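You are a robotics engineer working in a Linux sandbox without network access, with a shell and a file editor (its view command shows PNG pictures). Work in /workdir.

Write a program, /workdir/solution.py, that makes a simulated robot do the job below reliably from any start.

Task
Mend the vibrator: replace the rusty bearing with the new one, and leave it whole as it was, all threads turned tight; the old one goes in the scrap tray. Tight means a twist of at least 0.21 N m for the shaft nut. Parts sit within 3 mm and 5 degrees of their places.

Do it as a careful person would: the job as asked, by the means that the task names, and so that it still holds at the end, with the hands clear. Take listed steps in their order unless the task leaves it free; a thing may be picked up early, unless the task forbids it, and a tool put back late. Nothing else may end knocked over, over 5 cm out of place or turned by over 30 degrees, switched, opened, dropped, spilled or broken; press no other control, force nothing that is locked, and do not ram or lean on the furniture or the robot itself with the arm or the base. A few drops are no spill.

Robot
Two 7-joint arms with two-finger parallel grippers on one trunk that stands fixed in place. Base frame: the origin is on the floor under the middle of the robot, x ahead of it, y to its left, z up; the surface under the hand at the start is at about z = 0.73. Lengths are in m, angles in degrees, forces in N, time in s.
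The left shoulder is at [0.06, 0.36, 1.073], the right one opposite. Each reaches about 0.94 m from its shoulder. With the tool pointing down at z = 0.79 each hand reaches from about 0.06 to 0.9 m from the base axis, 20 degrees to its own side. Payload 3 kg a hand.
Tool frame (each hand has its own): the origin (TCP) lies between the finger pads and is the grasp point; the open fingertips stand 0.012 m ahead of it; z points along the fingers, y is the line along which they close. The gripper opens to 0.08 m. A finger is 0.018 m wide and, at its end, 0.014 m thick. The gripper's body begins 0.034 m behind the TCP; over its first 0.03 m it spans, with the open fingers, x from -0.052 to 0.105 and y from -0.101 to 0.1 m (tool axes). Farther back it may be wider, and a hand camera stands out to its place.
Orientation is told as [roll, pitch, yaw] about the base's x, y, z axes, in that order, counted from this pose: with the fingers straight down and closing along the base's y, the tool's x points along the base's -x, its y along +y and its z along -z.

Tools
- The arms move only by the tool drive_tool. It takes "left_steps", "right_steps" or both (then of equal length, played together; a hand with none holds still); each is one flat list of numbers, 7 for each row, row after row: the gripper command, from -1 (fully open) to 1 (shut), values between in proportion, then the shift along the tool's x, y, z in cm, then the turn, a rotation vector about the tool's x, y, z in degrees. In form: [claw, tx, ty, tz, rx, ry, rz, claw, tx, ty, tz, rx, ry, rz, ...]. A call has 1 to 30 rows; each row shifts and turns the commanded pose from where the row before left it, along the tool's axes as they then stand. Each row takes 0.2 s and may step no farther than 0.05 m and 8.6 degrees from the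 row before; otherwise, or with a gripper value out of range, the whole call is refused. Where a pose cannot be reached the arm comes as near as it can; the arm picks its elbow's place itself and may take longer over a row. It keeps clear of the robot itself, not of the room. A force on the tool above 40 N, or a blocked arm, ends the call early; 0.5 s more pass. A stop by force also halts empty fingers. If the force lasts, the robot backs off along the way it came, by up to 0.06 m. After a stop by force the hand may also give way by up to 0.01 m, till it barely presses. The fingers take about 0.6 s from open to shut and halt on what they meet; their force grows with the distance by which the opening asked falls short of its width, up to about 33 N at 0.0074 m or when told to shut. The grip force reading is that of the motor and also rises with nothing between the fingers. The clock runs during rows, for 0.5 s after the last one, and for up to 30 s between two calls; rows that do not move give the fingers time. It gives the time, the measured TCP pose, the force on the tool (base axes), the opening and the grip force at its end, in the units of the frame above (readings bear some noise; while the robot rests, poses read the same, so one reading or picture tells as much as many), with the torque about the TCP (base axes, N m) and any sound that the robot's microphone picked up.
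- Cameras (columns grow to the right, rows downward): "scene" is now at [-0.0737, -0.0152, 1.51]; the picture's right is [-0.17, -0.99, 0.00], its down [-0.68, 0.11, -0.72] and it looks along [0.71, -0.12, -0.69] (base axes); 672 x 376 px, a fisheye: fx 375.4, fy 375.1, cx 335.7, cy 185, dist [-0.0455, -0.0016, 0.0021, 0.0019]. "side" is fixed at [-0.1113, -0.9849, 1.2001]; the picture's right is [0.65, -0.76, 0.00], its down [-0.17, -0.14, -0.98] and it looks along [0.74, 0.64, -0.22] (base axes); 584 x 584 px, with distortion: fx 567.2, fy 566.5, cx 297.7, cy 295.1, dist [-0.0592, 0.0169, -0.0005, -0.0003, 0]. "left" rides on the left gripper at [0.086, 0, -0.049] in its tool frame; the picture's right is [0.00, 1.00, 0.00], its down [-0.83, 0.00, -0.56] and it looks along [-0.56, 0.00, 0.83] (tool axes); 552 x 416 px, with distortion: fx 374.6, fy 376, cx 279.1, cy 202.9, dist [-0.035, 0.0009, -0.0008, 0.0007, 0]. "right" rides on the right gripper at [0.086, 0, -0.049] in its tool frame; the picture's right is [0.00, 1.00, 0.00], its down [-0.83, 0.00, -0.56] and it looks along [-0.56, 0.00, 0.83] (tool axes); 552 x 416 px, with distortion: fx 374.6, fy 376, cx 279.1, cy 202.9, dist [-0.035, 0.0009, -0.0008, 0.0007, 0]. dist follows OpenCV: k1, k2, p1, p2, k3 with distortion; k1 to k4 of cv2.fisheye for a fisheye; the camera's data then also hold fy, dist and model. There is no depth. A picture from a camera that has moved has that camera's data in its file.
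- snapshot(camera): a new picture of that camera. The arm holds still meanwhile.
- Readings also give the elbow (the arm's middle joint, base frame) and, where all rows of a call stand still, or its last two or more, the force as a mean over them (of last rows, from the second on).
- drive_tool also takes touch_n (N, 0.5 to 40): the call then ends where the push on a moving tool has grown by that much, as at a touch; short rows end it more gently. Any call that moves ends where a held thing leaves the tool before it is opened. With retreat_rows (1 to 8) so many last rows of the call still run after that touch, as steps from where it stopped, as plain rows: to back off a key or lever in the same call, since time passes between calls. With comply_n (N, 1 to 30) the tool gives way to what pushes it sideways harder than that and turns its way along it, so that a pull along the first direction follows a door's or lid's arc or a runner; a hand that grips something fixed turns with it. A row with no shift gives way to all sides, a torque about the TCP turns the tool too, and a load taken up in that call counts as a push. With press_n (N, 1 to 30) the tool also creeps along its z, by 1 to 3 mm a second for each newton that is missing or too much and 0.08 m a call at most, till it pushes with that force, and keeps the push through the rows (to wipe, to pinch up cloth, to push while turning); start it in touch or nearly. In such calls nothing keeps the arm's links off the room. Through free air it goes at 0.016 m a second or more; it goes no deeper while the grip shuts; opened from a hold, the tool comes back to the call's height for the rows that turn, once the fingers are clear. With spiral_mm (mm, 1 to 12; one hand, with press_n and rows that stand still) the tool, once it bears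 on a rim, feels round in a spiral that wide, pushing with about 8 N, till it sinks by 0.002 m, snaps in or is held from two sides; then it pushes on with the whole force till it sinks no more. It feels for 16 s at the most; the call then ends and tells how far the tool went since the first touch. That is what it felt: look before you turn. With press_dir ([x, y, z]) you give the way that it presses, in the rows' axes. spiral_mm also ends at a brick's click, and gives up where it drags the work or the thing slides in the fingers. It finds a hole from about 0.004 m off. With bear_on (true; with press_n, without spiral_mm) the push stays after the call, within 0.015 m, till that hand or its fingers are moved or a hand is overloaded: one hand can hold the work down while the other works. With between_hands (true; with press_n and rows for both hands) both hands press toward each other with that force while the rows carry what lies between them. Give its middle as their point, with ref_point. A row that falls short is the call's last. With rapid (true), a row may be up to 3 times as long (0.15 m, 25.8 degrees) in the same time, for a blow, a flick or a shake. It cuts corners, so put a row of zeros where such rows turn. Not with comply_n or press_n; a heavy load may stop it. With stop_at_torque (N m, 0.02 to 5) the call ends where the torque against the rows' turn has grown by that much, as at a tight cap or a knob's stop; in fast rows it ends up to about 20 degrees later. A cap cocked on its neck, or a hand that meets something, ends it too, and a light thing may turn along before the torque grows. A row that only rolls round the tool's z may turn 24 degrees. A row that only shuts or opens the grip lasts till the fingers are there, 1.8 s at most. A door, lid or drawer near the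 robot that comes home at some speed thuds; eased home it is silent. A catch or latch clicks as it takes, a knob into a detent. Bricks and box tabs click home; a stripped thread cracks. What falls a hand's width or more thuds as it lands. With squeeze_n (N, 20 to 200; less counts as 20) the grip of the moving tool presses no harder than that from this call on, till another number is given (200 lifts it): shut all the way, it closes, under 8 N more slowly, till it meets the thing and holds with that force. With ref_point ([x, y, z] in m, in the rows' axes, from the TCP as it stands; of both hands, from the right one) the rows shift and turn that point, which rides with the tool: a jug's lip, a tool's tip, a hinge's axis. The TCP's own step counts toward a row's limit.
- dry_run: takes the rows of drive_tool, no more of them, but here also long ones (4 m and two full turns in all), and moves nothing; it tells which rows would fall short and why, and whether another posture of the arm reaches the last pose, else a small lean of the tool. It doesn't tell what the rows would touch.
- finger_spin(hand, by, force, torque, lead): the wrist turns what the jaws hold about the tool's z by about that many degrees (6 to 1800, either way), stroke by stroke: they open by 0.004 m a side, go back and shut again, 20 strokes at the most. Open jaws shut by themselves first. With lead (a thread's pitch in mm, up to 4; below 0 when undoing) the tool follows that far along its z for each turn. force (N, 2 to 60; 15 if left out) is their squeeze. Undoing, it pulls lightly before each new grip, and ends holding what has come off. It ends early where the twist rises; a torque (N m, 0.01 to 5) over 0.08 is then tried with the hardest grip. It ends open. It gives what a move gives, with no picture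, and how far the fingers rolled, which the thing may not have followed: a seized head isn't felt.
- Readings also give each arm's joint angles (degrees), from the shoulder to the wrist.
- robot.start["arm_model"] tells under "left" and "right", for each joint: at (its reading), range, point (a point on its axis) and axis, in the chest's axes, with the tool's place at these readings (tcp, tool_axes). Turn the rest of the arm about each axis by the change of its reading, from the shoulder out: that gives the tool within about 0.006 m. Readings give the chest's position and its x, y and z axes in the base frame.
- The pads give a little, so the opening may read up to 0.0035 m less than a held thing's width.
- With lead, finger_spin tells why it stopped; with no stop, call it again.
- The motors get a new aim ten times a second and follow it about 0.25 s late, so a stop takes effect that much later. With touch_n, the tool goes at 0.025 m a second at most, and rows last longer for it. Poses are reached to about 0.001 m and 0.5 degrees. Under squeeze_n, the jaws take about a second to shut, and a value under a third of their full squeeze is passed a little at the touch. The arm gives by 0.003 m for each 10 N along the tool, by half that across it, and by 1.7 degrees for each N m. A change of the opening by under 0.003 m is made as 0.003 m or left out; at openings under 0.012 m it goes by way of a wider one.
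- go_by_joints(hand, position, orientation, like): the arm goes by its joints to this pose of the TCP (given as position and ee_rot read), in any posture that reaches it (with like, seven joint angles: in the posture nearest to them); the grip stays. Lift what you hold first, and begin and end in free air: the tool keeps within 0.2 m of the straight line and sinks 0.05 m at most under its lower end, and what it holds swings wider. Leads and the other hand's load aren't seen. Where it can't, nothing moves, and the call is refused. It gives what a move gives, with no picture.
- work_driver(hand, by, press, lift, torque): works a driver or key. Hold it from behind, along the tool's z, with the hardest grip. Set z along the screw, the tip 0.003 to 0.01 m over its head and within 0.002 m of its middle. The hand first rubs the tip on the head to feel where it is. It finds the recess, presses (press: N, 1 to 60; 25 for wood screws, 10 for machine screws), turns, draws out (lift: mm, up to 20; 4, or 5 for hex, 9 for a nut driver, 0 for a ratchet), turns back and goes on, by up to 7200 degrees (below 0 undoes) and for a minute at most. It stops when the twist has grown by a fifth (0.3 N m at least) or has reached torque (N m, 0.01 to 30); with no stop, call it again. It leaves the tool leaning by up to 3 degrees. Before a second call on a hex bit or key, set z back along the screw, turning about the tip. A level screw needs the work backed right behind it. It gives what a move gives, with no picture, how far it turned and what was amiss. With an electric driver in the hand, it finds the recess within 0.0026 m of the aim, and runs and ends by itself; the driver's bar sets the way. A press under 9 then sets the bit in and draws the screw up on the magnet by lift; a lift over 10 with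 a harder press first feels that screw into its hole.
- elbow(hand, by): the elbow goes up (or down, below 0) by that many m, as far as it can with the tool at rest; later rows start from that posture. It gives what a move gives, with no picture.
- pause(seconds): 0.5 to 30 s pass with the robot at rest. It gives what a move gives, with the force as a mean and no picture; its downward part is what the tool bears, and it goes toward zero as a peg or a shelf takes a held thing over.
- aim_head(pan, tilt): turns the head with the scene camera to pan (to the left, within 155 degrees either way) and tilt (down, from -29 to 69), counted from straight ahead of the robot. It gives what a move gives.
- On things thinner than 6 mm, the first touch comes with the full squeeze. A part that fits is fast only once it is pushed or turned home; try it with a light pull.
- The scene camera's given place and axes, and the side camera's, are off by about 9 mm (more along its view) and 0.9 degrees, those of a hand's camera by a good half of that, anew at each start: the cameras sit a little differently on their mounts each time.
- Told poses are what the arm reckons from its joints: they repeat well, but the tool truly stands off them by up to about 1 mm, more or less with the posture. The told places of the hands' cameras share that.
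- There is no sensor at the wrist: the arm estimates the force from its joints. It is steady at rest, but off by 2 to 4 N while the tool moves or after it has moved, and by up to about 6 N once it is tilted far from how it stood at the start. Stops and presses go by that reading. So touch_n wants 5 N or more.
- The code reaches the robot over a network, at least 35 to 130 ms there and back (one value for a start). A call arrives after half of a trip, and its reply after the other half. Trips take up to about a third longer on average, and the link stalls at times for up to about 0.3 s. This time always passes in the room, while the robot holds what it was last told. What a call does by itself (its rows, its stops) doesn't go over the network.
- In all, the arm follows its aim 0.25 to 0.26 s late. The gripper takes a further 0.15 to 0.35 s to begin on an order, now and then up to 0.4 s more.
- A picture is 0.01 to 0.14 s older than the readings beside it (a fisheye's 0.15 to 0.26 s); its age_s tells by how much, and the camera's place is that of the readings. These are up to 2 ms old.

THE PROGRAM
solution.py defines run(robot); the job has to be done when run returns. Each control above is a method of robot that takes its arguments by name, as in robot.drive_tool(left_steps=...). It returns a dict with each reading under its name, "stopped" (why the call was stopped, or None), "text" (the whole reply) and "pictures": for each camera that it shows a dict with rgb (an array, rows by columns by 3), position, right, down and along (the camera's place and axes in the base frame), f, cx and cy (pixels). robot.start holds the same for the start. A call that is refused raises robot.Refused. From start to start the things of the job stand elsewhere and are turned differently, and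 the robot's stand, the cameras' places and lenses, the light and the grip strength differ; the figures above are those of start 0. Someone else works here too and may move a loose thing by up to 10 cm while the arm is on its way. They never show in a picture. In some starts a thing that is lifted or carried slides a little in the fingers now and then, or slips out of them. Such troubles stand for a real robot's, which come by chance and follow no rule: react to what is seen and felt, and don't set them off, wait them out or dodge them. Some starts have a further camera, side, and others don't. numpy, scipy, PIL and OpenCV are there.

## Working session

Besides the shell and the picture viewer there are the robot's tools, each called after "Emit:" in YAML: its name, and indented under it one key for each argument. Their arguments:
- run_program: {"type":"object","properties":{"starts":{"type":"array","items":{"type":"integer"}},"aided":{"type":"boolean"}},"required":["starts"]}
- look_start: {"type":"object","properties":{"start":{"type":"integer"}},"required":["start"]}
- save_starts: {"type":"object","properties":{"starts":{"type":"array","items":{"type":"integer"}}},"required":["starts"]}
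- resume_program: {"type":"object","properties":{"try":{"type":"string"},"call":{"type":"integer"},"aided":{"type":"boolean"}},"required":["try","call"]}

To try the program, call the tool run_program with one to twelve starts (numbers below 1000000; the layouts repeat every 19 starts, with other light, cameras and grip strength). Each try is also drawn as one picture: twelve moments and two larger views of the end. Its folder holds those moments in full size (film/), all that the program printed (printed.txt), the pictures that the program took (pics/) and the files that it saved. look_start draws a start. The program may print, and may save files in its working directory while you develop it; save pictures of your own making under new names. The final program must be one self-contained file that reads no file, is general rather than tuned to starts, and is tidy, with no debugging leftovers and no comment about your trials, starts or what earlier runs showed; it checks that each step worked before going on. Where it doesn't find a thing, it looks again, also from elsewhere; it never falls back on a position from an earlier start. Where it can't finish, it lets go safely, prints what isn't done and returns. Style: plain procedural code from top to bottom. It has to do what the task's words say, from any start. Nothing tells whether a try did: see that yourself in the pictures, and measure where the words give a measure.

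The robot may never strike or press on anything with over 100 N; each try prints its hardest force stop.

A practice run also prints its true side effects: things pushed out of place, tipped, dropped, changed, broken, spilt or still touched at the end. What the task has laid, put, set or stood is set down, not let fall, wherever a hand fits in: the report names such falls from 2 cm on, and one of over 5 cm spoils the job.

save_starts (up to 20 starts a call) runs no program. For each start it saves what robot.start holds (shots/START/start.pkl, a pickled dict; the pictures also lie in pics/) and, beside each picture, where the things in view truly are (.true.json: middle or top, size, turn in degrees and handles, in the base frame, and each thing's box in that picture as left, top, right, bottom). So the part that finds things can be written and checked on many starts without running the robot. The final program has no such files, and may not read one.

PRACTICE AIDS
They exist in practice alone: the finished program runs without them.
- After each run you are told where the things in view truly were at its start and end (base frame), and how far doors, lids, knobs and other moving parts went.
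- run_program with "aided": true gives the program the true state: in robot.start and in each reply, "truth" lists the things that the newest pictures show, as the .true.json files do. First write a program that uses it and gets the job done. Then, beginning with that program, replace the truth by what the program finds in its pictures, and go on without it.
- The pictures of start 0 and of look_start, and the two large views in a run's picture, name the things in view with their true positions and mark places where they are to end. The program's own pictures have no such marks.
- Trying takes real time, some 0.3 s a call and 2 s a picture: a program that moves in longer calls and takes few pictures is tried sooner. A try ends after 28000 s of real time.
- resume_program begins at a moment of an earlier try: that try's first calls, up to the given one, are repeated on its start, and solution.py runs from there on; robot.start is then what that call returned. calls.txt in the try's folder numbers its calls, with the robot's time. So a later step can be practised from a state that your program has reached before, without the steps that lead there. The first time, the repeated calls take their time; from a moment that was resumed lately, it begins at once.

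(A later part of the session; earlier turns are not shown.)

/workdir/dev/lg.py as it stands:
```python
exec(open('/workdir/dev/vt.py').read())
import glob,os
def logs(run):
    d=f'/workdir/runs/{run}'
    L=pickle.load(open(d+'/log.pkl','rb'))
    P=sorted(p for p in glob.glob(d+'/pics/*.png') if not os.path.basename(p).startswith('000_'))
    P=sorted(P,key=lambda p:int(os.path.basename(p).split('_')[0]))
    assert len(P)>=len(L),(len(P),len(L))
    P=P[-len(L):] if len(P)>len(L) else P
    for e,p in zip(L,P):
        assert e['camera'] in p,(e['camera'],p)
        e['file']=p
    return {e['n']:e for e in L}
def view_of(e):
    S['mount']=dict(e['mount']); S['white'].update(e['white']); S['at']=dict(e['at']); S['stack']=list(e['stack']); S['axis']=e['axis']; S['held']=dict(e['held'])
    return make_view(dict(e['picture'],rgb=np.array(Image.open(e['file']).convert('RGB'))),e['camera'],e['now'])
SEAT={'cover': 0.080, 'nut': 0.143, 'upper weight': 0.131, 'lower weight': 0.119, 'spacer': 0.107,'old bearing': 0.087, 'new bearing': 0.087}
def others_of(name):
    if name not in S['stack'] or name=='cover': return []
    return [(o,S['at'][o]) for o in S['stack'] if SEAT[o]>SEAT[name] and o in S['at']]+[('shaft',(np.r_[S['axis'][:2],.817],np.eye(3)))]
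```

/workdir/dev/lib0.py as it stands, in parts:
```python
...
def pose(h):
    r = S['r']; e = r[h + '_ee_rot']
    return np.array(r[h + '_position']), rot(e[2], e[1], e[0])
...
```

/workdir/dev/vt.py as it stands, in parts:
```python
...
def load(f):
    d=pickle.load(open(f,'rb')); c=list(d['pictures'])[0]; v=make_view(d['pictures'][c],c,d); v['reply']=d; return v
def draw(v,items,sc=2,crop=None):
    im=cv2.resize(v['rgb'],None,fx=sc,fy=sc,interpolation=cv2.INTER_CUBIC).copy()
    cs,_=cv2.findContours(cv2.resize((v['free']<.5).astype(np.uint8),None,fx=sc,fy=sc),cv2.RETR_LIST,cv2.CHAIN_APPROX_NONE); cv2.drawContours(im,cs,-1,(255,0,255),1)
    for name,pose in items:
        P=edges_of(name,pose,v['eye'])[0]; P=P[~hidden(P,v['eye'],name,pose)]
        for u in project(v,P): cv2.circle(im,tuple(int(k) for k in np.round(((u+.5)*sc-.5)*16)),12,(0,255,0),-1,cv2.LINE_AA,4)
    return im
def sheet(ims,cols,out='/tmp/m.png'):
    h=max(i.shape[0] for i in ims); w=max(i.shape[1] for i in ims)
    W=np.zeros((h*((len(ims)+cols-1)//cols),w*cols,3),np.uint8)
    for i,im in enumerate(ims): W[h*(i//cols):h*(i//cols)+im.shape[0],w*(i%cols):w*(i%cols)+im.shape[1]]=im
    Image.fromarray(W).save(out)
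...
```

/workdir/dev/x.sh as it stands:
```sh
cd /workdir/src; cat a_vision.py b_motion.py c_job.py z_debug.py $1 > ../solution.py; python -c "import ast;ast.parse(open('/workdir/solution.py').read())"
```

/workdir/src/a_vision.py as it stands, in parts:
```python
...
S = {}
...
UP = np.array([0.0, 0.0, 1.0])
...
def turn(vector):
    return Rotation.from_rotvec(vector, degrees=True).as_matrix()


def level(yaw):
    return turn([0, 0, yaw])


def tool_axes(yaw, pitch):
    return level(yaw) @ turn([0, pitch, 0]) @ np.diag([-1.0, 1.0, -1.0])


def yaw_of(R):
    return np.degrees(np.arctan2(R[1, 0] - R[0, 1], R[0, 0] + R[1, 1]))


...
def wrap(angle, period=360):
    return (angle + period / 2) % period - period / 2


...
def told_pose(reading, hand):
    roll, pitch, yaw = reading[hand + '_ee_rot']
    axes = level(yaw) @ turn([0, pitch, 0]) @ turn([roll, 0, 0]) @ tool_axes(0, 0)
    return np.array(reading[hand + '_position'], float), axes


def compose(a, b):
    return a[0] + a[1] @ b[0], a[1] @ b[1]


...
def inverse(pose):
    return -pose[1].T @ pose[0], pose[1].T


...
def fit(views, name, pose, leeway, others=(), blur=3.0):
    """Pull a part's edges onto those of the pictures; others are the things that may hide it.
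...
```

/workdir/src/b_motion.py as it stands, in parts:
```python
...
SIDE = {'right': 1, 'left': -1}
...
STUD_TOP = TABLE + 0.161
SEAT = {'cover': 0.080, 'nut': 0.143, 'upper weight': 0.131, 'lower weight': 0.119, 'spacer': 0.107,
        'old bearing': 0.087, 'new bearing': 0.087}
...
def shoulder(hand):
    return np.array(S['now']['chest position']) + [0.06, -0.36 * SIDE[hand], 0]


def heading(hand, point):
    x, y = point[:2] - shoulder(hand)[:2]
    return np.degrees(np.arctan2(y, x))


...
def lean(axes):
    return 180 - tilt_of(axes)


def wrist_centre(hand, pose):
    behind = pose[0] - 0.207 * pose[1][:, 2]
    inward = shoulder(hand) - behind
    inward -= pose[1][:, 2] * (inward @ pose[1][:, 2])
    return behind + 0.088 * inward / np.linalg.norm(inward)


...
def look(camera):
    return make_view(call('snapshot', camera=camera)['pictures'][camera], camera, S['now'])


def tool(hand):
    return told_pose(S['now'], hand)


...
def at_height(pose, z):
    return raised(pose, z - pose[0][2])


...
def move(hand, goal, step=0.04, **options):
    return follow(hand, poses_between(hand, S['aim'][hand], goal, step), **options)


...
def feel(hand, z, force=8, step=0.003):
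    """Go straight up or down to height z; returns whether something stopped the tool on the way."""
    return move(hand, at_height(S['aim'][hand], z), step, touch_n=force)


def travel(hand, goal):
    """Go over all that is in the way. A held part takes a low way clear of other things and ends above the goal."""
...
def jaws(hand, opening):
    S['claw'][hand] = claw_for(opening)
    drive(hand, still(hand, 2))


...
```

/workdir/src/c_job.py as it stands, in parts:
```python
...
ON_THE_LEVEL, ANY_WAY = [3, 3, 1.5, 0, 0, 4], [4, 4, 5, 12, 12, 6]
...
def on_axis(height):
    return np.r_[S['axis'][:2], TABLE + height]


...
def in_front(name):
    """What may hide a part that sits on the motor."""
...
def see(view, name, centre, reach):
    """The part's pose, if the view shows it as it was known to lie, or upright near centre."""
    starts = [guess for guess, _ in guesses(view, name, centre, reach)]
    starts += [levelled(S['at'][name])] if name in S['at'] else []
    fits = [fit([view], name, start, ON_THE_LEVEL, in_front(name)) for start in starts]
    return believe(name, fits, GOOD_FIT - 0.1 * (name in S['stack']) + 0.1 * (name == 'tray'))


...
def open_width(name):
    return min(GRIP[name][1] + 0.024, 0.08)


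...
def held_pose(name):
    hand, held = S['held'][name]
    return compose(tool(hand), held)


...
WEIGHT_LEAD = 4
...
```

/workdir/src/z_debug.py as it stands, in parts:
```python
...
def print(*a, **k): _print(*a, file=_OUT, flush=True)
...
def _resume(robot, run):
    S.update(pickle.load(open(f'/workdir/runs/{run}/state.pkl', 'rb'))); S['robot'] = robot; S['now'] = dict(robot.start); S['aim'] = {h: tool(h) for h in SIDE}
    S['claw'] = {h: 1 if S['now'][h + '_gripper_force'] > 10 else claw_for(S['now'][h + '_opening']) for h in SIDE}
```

```bash
cd /workdir && python - <<'E'
import pickle
for e in pickle.load(open('runs/024_start131/log.pkl','rb')):
    if 170<e['n']<266: print(e['n'],e['who'][1],e['now']['left_position'],e['now']['left_ee_rot'],e['now']['left_joint angles'])
E
grep "^#212 \|^#234 \|^#211 \|^#233 " runs/024_start131/trace.txt | cut -c1-400; grep -l "out of reach" runs/02[1-4]*/trace.txt | while read f; do echo $f; grep "out of reach" $f | sed -e 's/F \[.*hand out of reach, approached as far as the arm can//' | cut -c1-260 | head -4; done
```

```text
173 check_hold [0.5192, -0.0792, 0.7928] [0.0, 41.8, -125.3] [47.8, 47.0, 6.6, 92.7, -49.5, 66.6, -41.0]
177 set_down [0.5198, -0.0784, 0.8137] [0.0, 41.8, -125.3] [47.5, 44.5, 6.9, 93.8, -49.0, 67.6, -42.1]
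180 spot_part [0.8189, 0.2407, 1.0082] [0.0, 0.1, -8.9] [11.7, 47.3, -4.8, 56.7, 3.6, 76.2, -1.4]
183 pick_up [0.5203, -0.0784, 0.8143] [-0.2, 35.0, 154.7] [33.9, 35.4, 5.0, 112.4, -102.6, 10.1, -68.4]
191 check_hold [0.5192, -0.0803, 0.7942] [-0.2, 35.0, 154.7] [63.3, 43.4, -27.4, 104.4, -113.9, -5.8, -41.4]
195 set_down [0.5192, -0.0798, 0.8142] [-0.1, 35.0, 154.8] [67.9, 42.3, -33.3, 106.4, -107.5, -8.9, -46.5]
197 search [0.5878, -0.1417, 0.9474] [0.2, 0.2, 138.2] [23.2, 42.4, 27.8, 79.2, -20.4, 63.1, -167.9]
199 search [0.449, -0.0171, 0.9464] [-0.1, -0.2, -41.6] [43.3, 8.4, 0.8, 127.9, 0.0, 43.5, 2.5]
201 search [0.4249, -0.0848, 0.9466] [-0.2, -0.1, 3.1] [51.7, 13.4, -1.1, 120.7, 0.4, 45.7, 53.5]
203 spot_part [0.8253, 0.2438, 1.0089] [-0.2, -0.1, -8.3] [12.7, 49.4, -7.8, 53.1, 6.2, 77.7, -2.0]
206 pick_up [0.5183, -0.08, 0.8148] [0.0, 35.3, 155.2] [38.5, 35.2, 0.3, 112.2, -102.9, 8.4, -65.6]
214 check_hold [0.5198, -0.0811, 0.7928] [0.3, 35.1, 155.1] [59.7, 42.3, -23.4, 105.2, -112.0, -3.7, -45.2]
218 set_down [0.5205, -0.0807, 0.8136] [0.3, 35.1, 155.1] [64.1, 40.6, -28.9, 107.8, -103.6, -6.4, -52.5]
220 search [0.5907, -0.1422, 0.9456] [0.0, -0.2, 139.1] [23.9, 43.3, 27.2, 77.7, -20.4, 64.1, -167.2]
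222 search [0.4506, -0.02, 0.9464] [0.0, -0.1, -41.0] [44.3, 8.9, -0.1, 127.1, 0.0, 43.8, 3.2]
224 search [0.4276, -0.0877, 0.9459] [0.3, 0.0, 4.1] [52.8, 14.3, -2.2, 119.4, 0.5, 46.6, 54.4]
226 spot_part [0.8246, 0.2439, 1.0088] [0.0, -0.2, -8.3] [13.1, 49.0, -8.3, 53.8, 6.4, 77.3, -2.0]
229 pick_up [0.5197, -0.0824, 0.8137] [-0.2, 35.1, 155.4] [39.6, 35.6, -0.7, 111.8, -100.8, 8.2, -67.0]
236 check_hold [0.5209, -0.0808, 0.7912] [-0.2, 35.1, 155.5] [21.1, 40.4, 19.8, 111.3, -108.7, 18.3, -68.1]
240 set_down [0.5211, -0.082, 0.8129] [-0.2, 35.1, 155.5] [21.3, 37.3, 19.5, 112.8, -104.4, 17.5, -71.6]
242 search [0.5907, -0.1437, 0.9455] [-0.2, 0.0, 139.0] [13.8, 48.7, 43.2, 76.8, -34.0, 67.5, -160.9]
244 search [0.4499, -0.0214, 0.9458] [0.2, -0.1, -40.8] [24.8, 9.6, 19.8, 127.0, -4.9, 44.0, 7.0]
246 search [0.4278, -0.0895, 0.9454] [0.2, -0.4, 4.2] [35.4, 14.9, 15.9, 119.4, -6.2, 46.4, 59.2]
248 spot_part [0.8235, 0.243, 1.0095] [0.1, -0.3, -8.6] [5.1, 48.4, 6.7, 54.7, -5.2, 76.9, 2.1]
251 pick_up [0.5199, -0.0821, 0.8144] [-0.6, 35.1, 154.5] [20.6, 37.2, 20.3, 113.1, -104.3, 17.7, -72.7]
258 check_hold [0.9139, 0.2309, 0.7942] [-0.4, 35.2, 179.1] [-4.8, 74.6, 22.1, 54.6, -51.8, 23.0, -142.8]
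262 scrap [0.9143, 0.2303, 0.8176] [-0.3, 35.2, 179.2] [-5.2, 71.3, 22.3, 57.3, -51.1, 23.6, -142.8]
264 spot_part [0.8247, 0.2423, 1.0081] [0.3, 0.0, -8.6] [6.5, 49.2, 4.3, 53.4, -3.6, 77.6, 1.5]
#211 [449] follow<travel<scrap<persist l n=30  p [0.7994, 0.2374, 0.7927] e [0.2, 35.2, 179.4] F [-1.0, -0.4, -1.5] Mz -0.07 o 0.0394 g 43.1 
#212 [450] follow<travel<scrap<persist l n=7  p [0.8041, 0.2378, 0.7923] e [0.2, 35.2, 179.4] F [-0.5, -1.1, -1.3] Mz 0.09 o 0.0394 g 42.9  left hand out of reach, approached as far as the arm can: row 1 (row 1: joint 6 at its end (1 is at the shoulder); short by 0.015 m and 0.0 degrees)
#233 [512] follow<travel<scrap<persist l n=30  p [0.7984, 0.2399, 0.7993] e [-0.1, 35.0, 164.7] F [-1.0, -2.5, -1.5] Mz 0.17 o 0.0394 g 42.5 
#234 [514] follow<travel<scrap<persist l n=7  p [0.8089, 0.2392, 0.7958] e [0.1, 35.1, 164.6] F [-0.6, -1.5, -2.6] Mz 0.17 o 0.0394 g 42.9  left hand out of reach, approached as far as the arm can: row 1 (row 1: joint 5, 6 at its end (1 is at the shoulder); short by 0.009 m and 0.0 degrees)
runs/022_start1/trace.txt
#237 [485] follow<follow<travel<set_down l n=30  p [0.7748, 0.1287, 0.7718] e [-0.6, 35.2, 53.4] : row 5 (row 5: the arm is stretched; short by 0.005 m and 8.0 degrees)
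#238 [486] follow<follow<travel<set_down l n=18  p [0.7738, 0.1279, 0.7721] e [-0.3, 34.8, 53.2] : row 1 (row 1: the arm is stretched; short by 0.006 m and 7.0 degrees)
runs/023_start15/trace.txt
#458 [931] follow<follow<travel<search l n=9  p [0.2607, -0.3473, 0.9437] e [-0.1, 0.2, 18.7] : row 7 (row 7: the arm would meet the other arm; short by 0.003 m and 1.0 degrees)
#460 [940] follow<follow<travel<park l n=30  p [0.2612, -0.3452, 0.9413] e [-0.1, 0.1, 18.5] : row 2 (row 2: the arm would meet the other arm; short by 0.043 m and 0.0 degrees)
runs/023_start16/trace.txt
#122 [228] follow<follow<travel<park l n=30  p [0.3753, 0.2605, 0.8675] e [-0.3, 0.0, 6.9] : row 24 (row 24: the arm would meet the robot's body; short by 0.009 m and 1.0 degrees)
#508 [1024] follow<follow<move<feel r n=9 {'touch_n': 8} p [0.3726, -0.1105, 0.78] e [-0.6, 46.7, -134.7] : row 2 (row 2: joint 2, 5 at its end (1 is at the shoulder); short by 0.005 m and 1.0 degrees)
#512 [1033] follow<follow<travel<park r n=30  p [0.3785, -0.1651, 0.8715] e [-0.5, 41.3, -165.1] : row 6 (row 6: the arm would meet the robot's body; short by 0.005 m and 3.0 degrees)
#576 [1185] follow<follow<move<feel r n=9 {'touch_n': 8} p [0.3727, -0.1115, 0.7812] e [-0.3, 46.9, -134.6] : row 2 (row 2: joint 2, 5 at its end (1 is at the shoulder); short by 0.005 m and 1.0 degrees)
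runs/024_start131/trace.txt
#189 [387] follow<travel<scrap<persist l n=7  p [0.804, 0.2386, 0.7934] e [-0.4, 34.9, 179.2] : row 1 (row 1: joint 6 at its end (1 is at the shoulder); short by 0.015 m and 0.0 degrees)
#212 [450] follow<travel<scrap<persist l n=7  p [0.8041, 0.2378, 0.7923] e [0.2, 35.2, 179.4] : row 1 (row 1: joint 6 at its end (1 is at the shoulder); short by 0.015 m and 0.0 degrees)
#234 [514] follow<travel<scrap<persist l n=7  p [0.8089, 0.2392, 0.7958] e [0.1, 35.1, 164.6] : row 1 (row 1: joint 5, 6 at its end (1 is at the shoulder); short by 0.009 m and 0.0 degrees)
```

```bash
cd /workdir && cat > /tmp/t.py <<'E'
exec(open('/workdir/dev/lg.py').read())
exec(open('/workdir/src/b_motion.py').read()); exec(open('/workdir/src/c_job.py').read())
import re
ims=[]
for run in ['024_start%d'%k for k in (128,116,119,120,124,125,126,127,129,130,131,132)]:
    L=logs(run); st=pickle.load(open(f'/workdir/runs/{run}/state.pkl','rb')); S['leaflet']=st['leaflet']; S['motor yaws']=st['motor yaws']; out=[]
    for n,e in L.items():
        if e['who'][1]=='put_on' and e['stack'][-1] in('upper weight','nut'):
            v=view_of(e); top=e['stack'][-1]
            for nm in S['stack'][:1:-1]:
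                hp=st['home'][nm][0]
                starts=[(hp,level(y)@st['home'][nm][1]) for y in (-5,0,5)]
                fits=[fit([v],nm,s,[1,1,1,0,0,3] if nm=='lower weight' else ON_THE_LEVEL,in_front(nm)) for s in starts]
                p,q=max(fits,key=lambda r:r[1]); S['at'][nm]=p
                if nm!='nut': out.append(f"{nm[0]}{wrap(yaw_of(p[1])-S['motor yaws'][0]):.1f}/"+','.join(f'{q:.2f}'[1:] for _,q in fits))
                if nm=='lower weight' and run.endswith(('128','116')): ims.append(cv2.resize(draw(v,[(nm,p)],2),(552,416),interpolation=cv2.INTER_AREA))
            out.append('|')
    print(run,*out)
sheet(ims,2)
E
python /tmp/t.py
```

```text
024_start128 u4.9/.68,.68,.68 l4.6/.62,.61,.76 | u4.0/.48,.65,.66 l4.4/.59,.59,.61 |
024_start116 u5.1/.55,.54,.57 l4.0/.36,.46,.48 | u-2.6/.57,.57,.49 l-2.4/.46,.46,.32 |
024_start119 u3.2/.63,.63,.63 l3.7/.52,.61,.60 | u-2.5/.69,.69,.69 l-1.7/.55,.55,.55 |
024_start120 u3.2/.70,.70,.69 l3.7/.49,.67,.66 | u0.8/.66,.66,.66 l1.1/.62,.62,.62 |
024_start124 u3.5/.67,.68,.69 l3.3/.56,.68,.68 | u2.9/.41,.46,.46 l3.8/.42,.54,.54 | u-3.3/.68,.68,.68 l-3.0/.60,.60,.60 |
024_start125 u3.0/.67,.67,.67 l4.4/.52,.71,.71 | u-0.4/.63,.63,.63 l-0.6/.60,.60,.59 |
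024_start126 u3.1/.63,.63,.64 l3.8/.46,.67,.67 |
024_start127 u5.1/.70,.70,.73 l3.6/.47,.65,.64 | u-0.9/.65,.65,.65 l-1.0/.59,.59,.59 |
024_start129 u3.1/.73,.73,.72 l3.8/.43,.70,.70 | u-2.8/.71,.71,.56 l-2.6/.57,.52,.36 |
024_start130 u3.5/.61,.62,.62 l3.6/.37,.63,.63 | u-0.1/.64,.64,.64 l-0.3/.57,.57,.56 |
024_start131 u4.3/.48,.48,.63 l-3.8/.50,.49,.47 | u-1.7/.68,.68,.68 l0.2/.70,.70,.69 |
024_start132 u2.8/.59,.59,.58 l3.3/.45,.64,.63 | u-1.4/.68,.68,.68 l-1.1/.59,.60,.60 |
```

View /tmp/m.png

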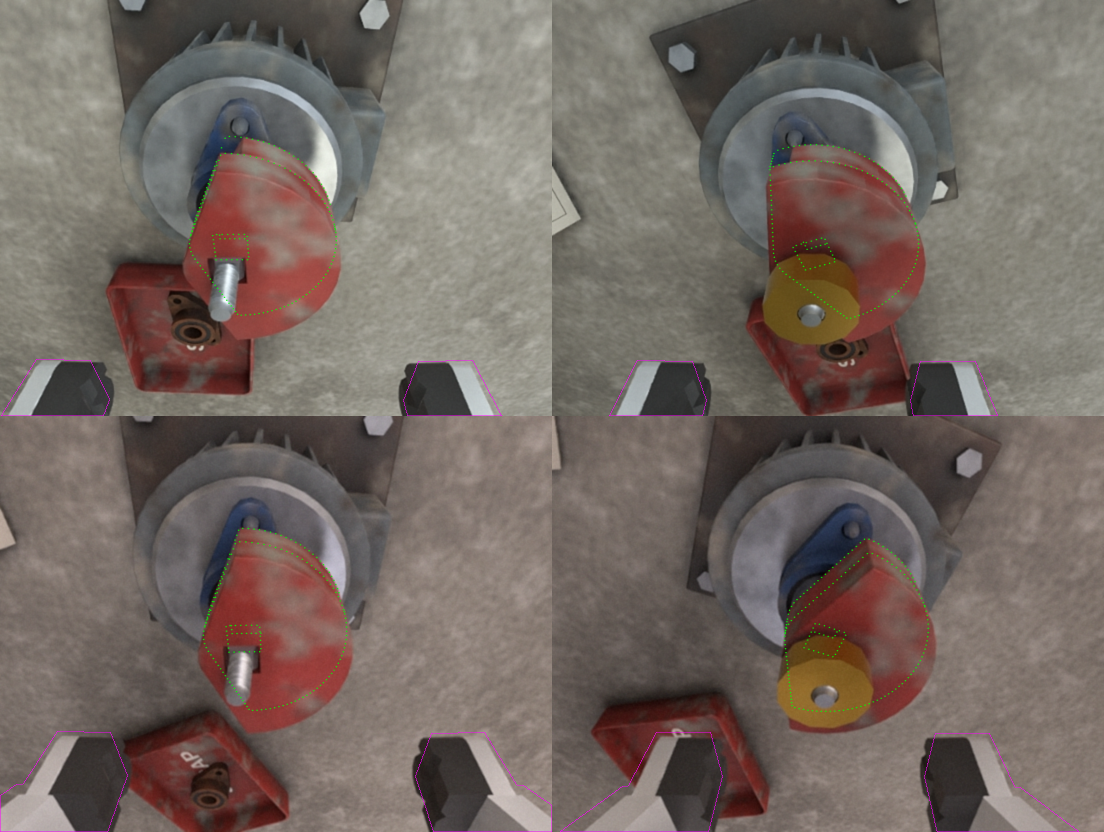

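```bash
cd /workdir && cat > dev/e8.py <<'E'

LIFT = 0.0
def _run(robot):
    _resume(robot, '024_start128'); hand = 'right'; name = 'upper weight'
    L = {e['n']: e for e in pickle.load(open('/workdir/runs/024_start128/log.pkl', 'rb'))}
    S['at'] = dict(L[233]['at']); S['stack'] = list(L[233]['stack'])
    S['held'] = {name: (hand, compose(inverse(tool(hand)), (S['home'][name][0], level(180.6))))}
    print(S['aim'][hand], L[233]['held'], S['held'], S['home'])
    S['held'] = {name: (hand, (L[233]['held'][name][1][0], S['held'][name][1][1]))}
    p, R = S['home'][name]
    lead = compose((held_pose(name)[0] + UP * LIFT, level(WEIGHT_LEAD) @ R), inverse(S['held'][name][1]))
    move(hand, lead)
    look(hand)
    jaws(hand, open_width(name)); look(hand); S['held'] = {}; S['stack'].append(name)
    move(hand, at_height(S['aim'][hand], STUD_TOP + 0.03)); look(hand)
    for yaw in (135, 160, 0):
        travel(hand, (on_axis(SEAT['nut'] + 0.066), tool_axes(yaw, 0))); look(hand)
E
sh dev/x.sh /workdir/dev/e8.py; sed -n 234,238p runs/024_start128/calls.txt | cut -c1-200
```

```text
234 438.3 s drive_tool
235 439.3 s drive_tool
236 442.8 s drive_tool
237 444.0 s drive_tool
238 445.3 s drive_tool
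```

Emit:
resume_program:
  try: "024_start128"
  call: 236
  aided: true

```text
start 128: the program ran to its end; ended at 456 s after 12 calls; force stops 0; side effects: none; picture: runs/025_start128/film.png
truly, at the start (base frame, m): new bearing middle [0.626, 0.087, 0.74], turned -18.0 degrees; weight cover middle [0.73, -0.15, 0.867], turned -90.0 degrees; scrap tray top [0.78, 0.067, 0.734], turned -89.0 degrees; scrap tray middle [0.78, 0.067, 0.745], turned -89.0 degrees
truly, at the end (base frame, m): new bearing middle [0.73, -0.15, 0.827], turned -90.0 degrees; half-moon weight middle [0.718, -0.149, 0.855], turned -94.0 degrees; half-moon weight middle [0.718, -0.151, 0.867], turned -86.0 degrees; shaft nut middle [0.44, -0.219, 0.738], turned -172.0 degrees; weight cover middle [0.541, -0.499, 0.786], turned -90.0 degrees; rusty bearing middle [0.775, 0.052, 0.744], turned -62.0 degrees; scrap tray top [0.78, 0.067, 0.734], turned -89.0 degrees; scrap tray middle [0.78, 0.067, 0.745], turned -89.0 degrees; leaflet middle [0.985, -0.354, 0.863], turned -101.0 degrees
```

```bash
cd /workdir && grep -v "^ \[\|^(array\|^  *\[" runs/025_start128/trace.txt | cut -c1-200 | head -40; sed -n 1,8p runs/025_start128/trace.txt | cut -c1-200 >/dev/null;  grep "HOME" runs/024_start128/trace.txt; python - <<'E'
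import glob
from PIL import Image
P=sorted(glob.glob('/workdir/runs/025_start128/pics/*right.png')); print(P)
W=Image.new('RGB',(552*3,416*2))
for i,p in enumerate(P[-6:]): W.paste(Image.open(p),(552*(i%3),416*(i//3)))
W.save('/tmp/m.png')
E
```

```text
#1 [444] follow<move<_run<run r n=2  p [0.7184, -0.1484, 0.874] e [-0.2, -1.1, 91.7] F [-1.2, 0.2, -1.6] Mz -0.66 o 0.0526 g 32.0 
#2 [444] look<_run<run<<module> PIC right
        T new bearing [0.73, -0.15, 0.827] -90.0 0
        T half-moon weight [0.719, -0.149, 0.855] -94.0 0
        T half-moon weight [0.719, -0.151, 0.868] -85.0 0
        T weight cover [0.541, -0.499, 0.786] -90.0 0
        T scrap tray [0.78, 0.067, 0.734] -89.0 None
        T scrap tray [0.78, 0.067, 0.745] -89.0 0
#3 [445] jaws<_run<run<<module> r n=2  p [0.7185, -0.1484, 0.8741] e [-0.2, -1.1, 93.2] F [-0.1, -0.5, 0.8] Mz 0.02 o 0.0766 g 0.0 
#4 [445] look<_run<run<<module> PIC right
        T half-moon weight [0.718, -0.149, 0.855] -94.0 0
        T half-moon weight [0.718, -0.151, 0.867] -86.0 0
#5 [446] follow<move<_run<run r n=3  p [0.7183, -0.1485, 0.9206] e [-0.2, -1.1, 93.1] F [0.5, -0.4, 0.5] Mz 0.03 o 0.0766 g 0.1 
#6 [446] look<_run<run<<module> PIC right
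        T rusty bearing [0.775, 0.052, 0.744] -62.0 0
#7 [449] follow<travel<_run<run r n=9  p [0.7297, -0.1498, 0.9388] e [-0.1, 0.0, 135.0] F [-1.3, -1.2, 0.5] Mz -0.03 o 0.0766 g 0.2 
#8 [449] look<_run<run<<module> PIC right
        T spacer collar [0.73, -0.15, 0.843] -84.0 0
        T shaft nut [0.44, -0.219, 0.738] -172.0 0
#9 [451] follow<travel<_run<run r n=7  p [0.7296, -0.1495, 0.9388] e [-0.1, 0.2, 159.9] F [-1.1, -1.8, 0.5] Mz -0.01 o 0.0766 g 0.0 
#10 [451] look<_run<run<<module> PIC right
#11 [456] follow<travel<_run<run r n=24  p [0.7296, -0.1497, 0.9393] e [0.0, -0.1, 0.0] F [0.0, -0.7, -0.2] Mz -0.05 o 0.0766 g 0.0 
#12 [456] look<_run<run<<module> PIC right
END 456.1 calls 12 pics 6 cpu 1
HOME cover 1.1272228830511892 [ 729.8249 -149.8627]
HOME nut 0.13081854666900483 [ 729.76   -149.5709]
HOME upper weight 0.36640551380980924 [ 729.9386 -149.1239]
HOME lower weight 0.46333828550504563 [ 730.2022 -149.0722]
HOME spacer 0.8424632667778411 [ 729.9942 -149.8565]
HOME old bearing 89.86777551867328 [ 730.0641 -149.6212]
['/workdir/runs/025_start128/pics/278_right.png', '/workdir/runs/025_start128/pics/281_right.png', '/workdir/runs/025_start128/pics/283_right.png', '/workdir/runs/025_start128/pics/285_right.png', '/workdir/runs/025_start128/pics/287_right.png', '/workdir/runs/025_start128/pics/289_right.png']
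```

View /tmp/m.png

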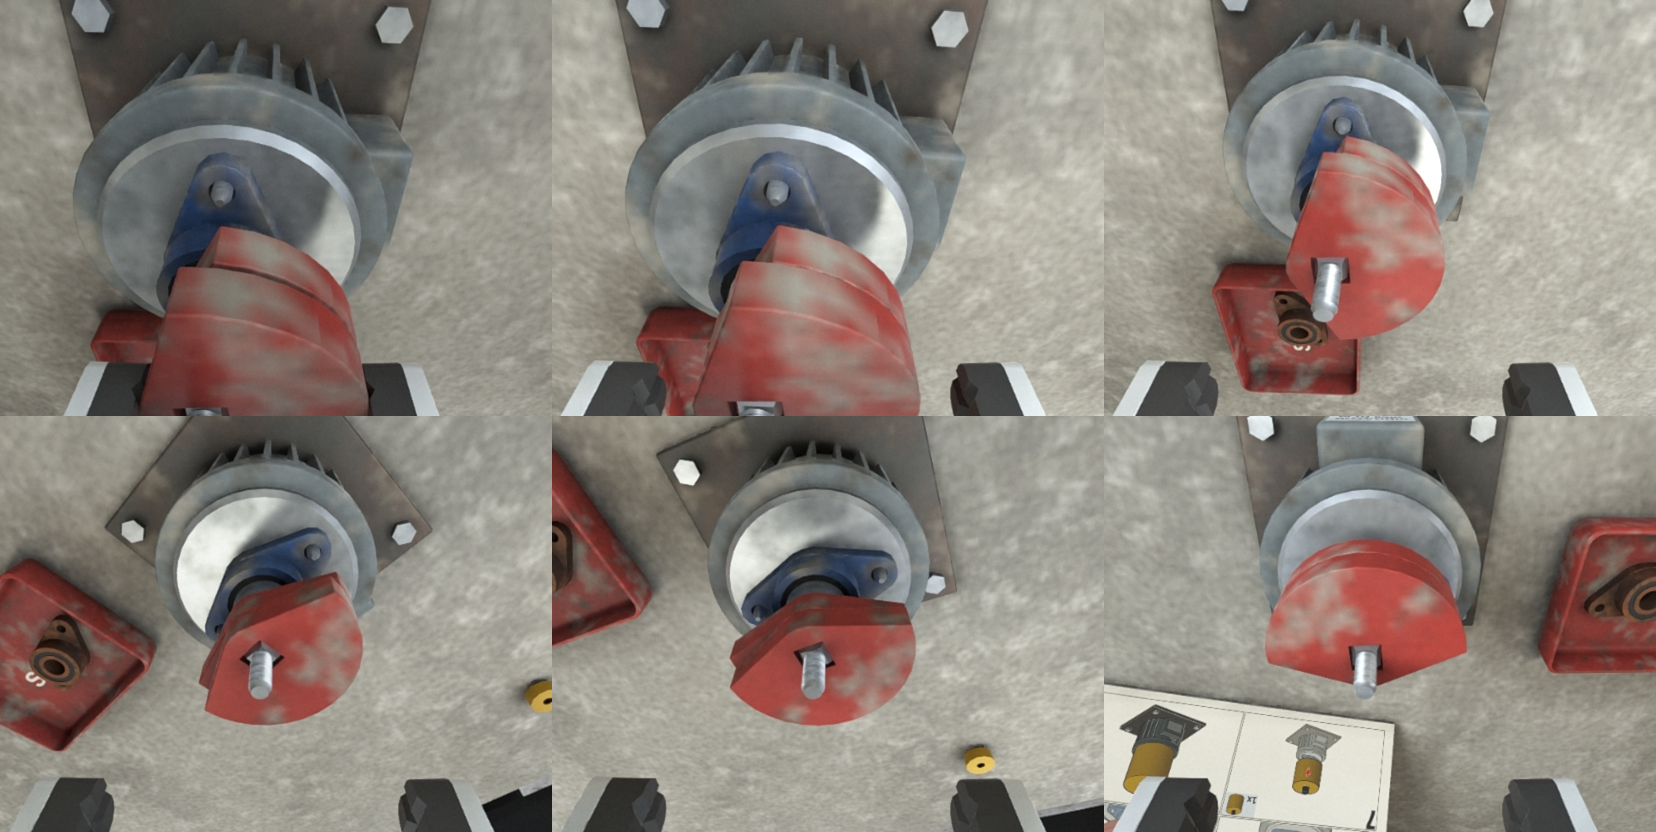

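```bash
cd /workdir && cat > dev/e8.py <<'E'

def _run(robot):
    _resume(robot, '024_start128'); hand = 'right'; name = 'upper weight'
    look(hand)
    z = tool(hand)[0][2]
    for dz in (0.016, 0.004, 0.003, 0.003, 0.003, 0.003, 0.002, 0.002):
        z -= dz
        feel(hand, z, 7); look(hand)
    for k in range(4):
        move(hand, (S['aim'][hand][0], level(1) @ S['aim'][hand][1])); look(hand)
E
sh dev/x.sh /workdir/dev/e8.py
```

```text
(no output)
```

Emit:
resume_program:
  try: "024_start128"
  call: 235
  aided: true

```text
start 128: the program ran to its end; ended at 454 s after 25 calls; force stops 0; side effects: vb weight2 is still touched; picture: runs/026_start128/film.png
truly, at the start (base frame, m): new bearing middle [0.626, 0.087, 0.74], turned -18.0 degrees; weight cover middle [0.73, -0.15, 0.867], turned -90.0 degrees; scrap tray top [0.78, 0.067, 0.734], turned -89.0 degrees; scrap tray middle [0.78, 0.067, 0.745], turned -89.0 degrees
truly, at the end (base frame, m): new bearing middle [0.73, -0.15, 0.827], turned -90.0 degrees; half-moon weight middle [0.719, -0.151, 0.855], turned -86.0 degrees; half-moon weight middle [0.718, -0.151, 0.867], turned -87.0 degrees; shaft nut middle [0.44, -0.219, 0.738], turned -172.0 degrees; weight cover middle [0.541, -0.499, 0.786], turned -90.0 degrees; rusty bearing middle [0.775, 0.052, 0.744], turned -62.0 degrees; scrap tray top [0.78, 0.067, 0.734], turned -89.0 degrees; scrap tray middle [0.78, 0.067, 0.745], turned -89.0 degrees; leaflet middle [0.985, -0.354, 0.863], turned -101.0 degrees
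```

```bash
cd /workdir && grep -v "PIC\|tray" runs/026_start128/trace.txt | cut -c1-200 | head -60
```

```text
        T new bearing [0.73, -0.15, 0.827] -90.0 0
        T half-moon weight [0.719, -0.151, 0.855] -86.0 0
        T half-moon weight [0.718, -0.15, 0.902] -90.0 0
        T weight cover [0.541, -0.499, 0.786] -90.0 0
#2 [441] follow<move<feel<_run r n=7 {'touch_n': 7} p [0.7184, -0.1485, 0.8936] e [0.1, -0.9, 89.8] F [-0.2, -0.7, -0.4] Mz 0.05 o 0.0526 g 32.6 
        T half-moon weight [0.718, -0.15, 0.886] -90.0 0
#4 [443] follow<move<feel<_run r n=3 {'touch_n': 7} p [0.7183, -0.1482, 0.8896] e [0.1, -0.9, 89.8] F [-0.9, -0.3, -0.3] Mz 0.01 o 0.0526 g 32.1 
        T half-moon weight [0.718, -0.149, 0.882] -90.0 0
#6 [444] follow<move<feel<_run r n=2 {'touch_n': 7} p [0.7184, -0.1481, 0.8862] e [0.1, -0.9, 89.8] F [-0.8, 0.1, 0.0] Mz 0.0 o 0.0526 g 31.4 
        T half-moon weight [0.718, -0.149, 0.879] -90.0 0
#8 [445] follow<move<feel<_run r n=3 {'touch_n': 7} p [0.7185, -0.1481, 0.8834] e [0.1, -0.9, 89.8] F [-0.6, -0.3, -0.7] Mz 0.05 o 0.0526 g 32.3 
        T half-moon weight [0.719, -0.15, 0.876] -90.0 0
#10 [446] follow<move<feel<_run r n=3 {'touch_n': 7} p [0.7183, -0.148, 0.8805] e [0.1, -0.9, 89.8] F [-0.6, -0.7, -1.3] Mz 0.02 o 0.0526 g 31.5 
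        T half-moon weight [0.719, -0.15, 0.873] -90.0 0
#12 [447] follow<move<feel<_run r n=3 {'touch_n': 7} p [0.7187, -0.1482, 0.8773] e [0.1, -0.9, 89.8] F [-0.9, -0.8, -1.6] Mz 0.09 o 0.0526 g 32.0 
        T half-moon weight [0.719, -0.15, 0.87] -90.0 0
#14 [448] follow<move<feel<_run r n=2 {'touch_n': 7} p [0.7186, -0.1482, 0.8754] e [0.1, -0.9, 89.7] F [-0.8, -3.7, -1.9] Mz 0.01 o 0.0526 g 32.0 
        T half-moon weight [0.719, -0.15, 0.868] -90.0 0
#16 [449] follow<move<feel<_run r n=2 {'touch_n': 7} p [0.7187, -0.1479, 0.8744] e [0.1, -0.9, 89.8] F [-0.3, -1.6, 0.0] Mz 0.01 o 0.0526 g 32.0 
        T half-moon weight [0.719, -0.149, 0.867] -90.0 0
#18 [450] follow<move<_run<run r n=2  p [0.718, -0.1483, 0.8743] e [0.0, -0.9, 90.7] F [0.7, -2.1, 0.6] Mz -0.05 o 0.0526 g 32.4 
        T half-moon weight [0.718, -0.15, 0.867] -89.0 0
#20 [451] follow<move<_run<run r n=2  p [0.7182, -0.1485, 0.8744] e [0.5, -0.8, 91.6] F [-1.4, -3.9, 0.6] Mz -0.02 o 0.0526 g 31.8 
        T half-moon weight [0.718, -0.15, 0.867] -88.0 0
#22 [452] follow<move<_run<run r n=2  p [0.7183, -0.1488, 0.8744] e [0.4, -0.8, 92.5] F [-0.6, -4.4, 0.7] Mz -0.04 o 0.0526 g 32.3 
#24 [453] follow<move<_run<run r n=2  p [0.7185, -0.1491, 0.8743] e [0.3, -0.8, 93.5] F [-1.1, -4.6, 0.3] Mz -0.04 o 0.0526 g 31.6 
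        T half-moon weight [0.718, -0.151, 0.867] -87.0 0
        T rusty bearing [0.775, 0.052, 0.744] -62.0 0
END 453.4 calls 25 pics 13 cpu 1
```

```bash
cd /workdir && cat > /tmp/t.py <<'E'
exec(open('/workdir/dev/lg.py').read())
exec(open('/workdir/src/b_motion.py').read()); exec(open('/workdir/src/c_job.py').read())
L=logs('025_start128'); st=pickle.load(open(f'/workdir/runs/024_start128/state.pkl','rb')); S['leaflet']=st['leaflet']; S['motor yaws']=st['motor yaws']
for n in (6,8,10,12):
    v=view_of(L[n]); out=[]
    for nm in ('upper weight','lower weight'):
        hp=st['home'][nm][0]
        fits=[fit([v],nm,(hp,level(y)@st['home'][nm][1]),ON_THE_LEVEL,in_front(nm)) for y in (-5,0,5)]
        p,q=max(fits,key=lambda r:r[1]); S['at'][nm]=p
        out.append(nm[0]+' '.join(f"{wrap(yaw_of(p[1])-S['motor yaws'][0]):.1f}/{q:.2f}" for p,q in fits))
        p=see(v,nm,hp,0.004); out.append(f"see {wrap(yaw_of(p[1])-S['motor yaws'][0]):.1f}")
    print(n,*out)
E
python /tmp/t.py
```

```text
6 u4.2/0.71 4.3/0.71 5.0/0.73 see 5.0 l-4.4/0.62 -4.3/0.62 4.2/0.64 see -4.2
8 u-5.9/0.51 4.0/0.72 4.0/0.72 see 4.0 l-4.8/0.65 -4.7/0.65 6.7/0.35 see -4.8
10 u4.1/0.72 4.1/0.72 4.1/0.72 see 4.1 l-4.6/0.65 -4.5/0.65 5.0/0.25 see -4.6
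12 u4.2/0.76 4.2/0.76 4.3/0.76 see 4.2 l-6.5/0.74 -2.2/0.74 3.0/0.74 see 1.7
```

```bash
cd /workdir && cat > /tmp/t.py <<'E'
exec(open('/workdir/dev/lg.py').read())
exec(open('/workdir/src/b_motion.py').read()); exec(open('/workdir/src/c_job.py').read())
rows=[]
for f in glob.glob('/workdir/runs/02[34]*/log.pkl'):
    for e in pickle.load(open(f,'rb')):
        h=e['camera']
        if h=='scene': continue
        S['now']=e['now']; q=e['now'][h+'_joint angles']; pose=told_pose(e['now'],h)
        if abs(q[2])>12: continue
        w=wrist_centre(h,pose)-shoulder(h); d=np.linalg.norm(w)
        drop=np.degrees(np.arctan2(-w[2],np.hypot(*w[:2]))+np.arccos((d*d+0.3928**2-0.3266**2)/(2*0.3928*d)))
        for off in (0,):
            fa=level(heading(h,w+shoulder(h)))@turn([0,drop+12.1,0])
            t=pose[1][:,2]@fa
            rows.append((d,lean(pose[1]),q[4],q[5],np.degrees(np.arctan2(t[1],-t[2]))*SIDE[h],np.degrees(np.arccos(t[0])),q[2],q[1],drop))
R=np.array(rows); m=R[:,1]>15
print(len(R),m.sum()); idx=np.argsort(np.abs(R[m,2]))[::-1]
print(np.round(R[m][idx][:200:8],2)); print(np.round(R[~m][::200],2))
E
python /tmp/t.py
```

```text
662 82
[[   0.44   42.2  -115.9    21.5  -137.84   32.23    2.5    31.4    65.45]
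 [   0.27   41.8   -93.7    38.8  -103.53   41.82    0.8    11.1    77.99]
 [   0.32   42.1   -83.9    42.3   -89.68   41.68    6.4    14.5    71.07]
 [   0.39   42.6   -82.9    42.8   -88.28   41.26    7.1    22.7    64.59]
 [   0.29   42.1   -80.     44.2   -83.52   41.74    3.5    19.4    80.51]
 [   0.35   41.7   -64.2    46.2   -66.68   46.08    8.1     0.7    50.12]
 [   0.3    41.9   -62.5    46.4   -64.99   47.45    9.1    -7.5    51.82]
 [   0.66   41.8   -59.2    63.2   -51.25   58.28   11.     54.8    27.57]
 [   0.57   41.9   -54.1    53.8   -56.19   53.49   -1.4    40.4    40.47]
 [   0.58   42.1   -49.1    68.7   -43.11   64.58    8.4    43.3    40.4 ]
 [   0.59   42.3   -38.1    61.7   -44.45   64.02   -9.6    45.5    40.06]]
[[  0.28   0.14   2.1   36.2    0.17  36.32   3.9  -17.8   41.68]
 [  0.61   0.22  -2.7   56.2    0.19  56.15   4.5   32.    21.6 ]
 [  0.59   0.14  -3.9   61.4   -0.01  61.41   9.2   22.4   16.63]]
```

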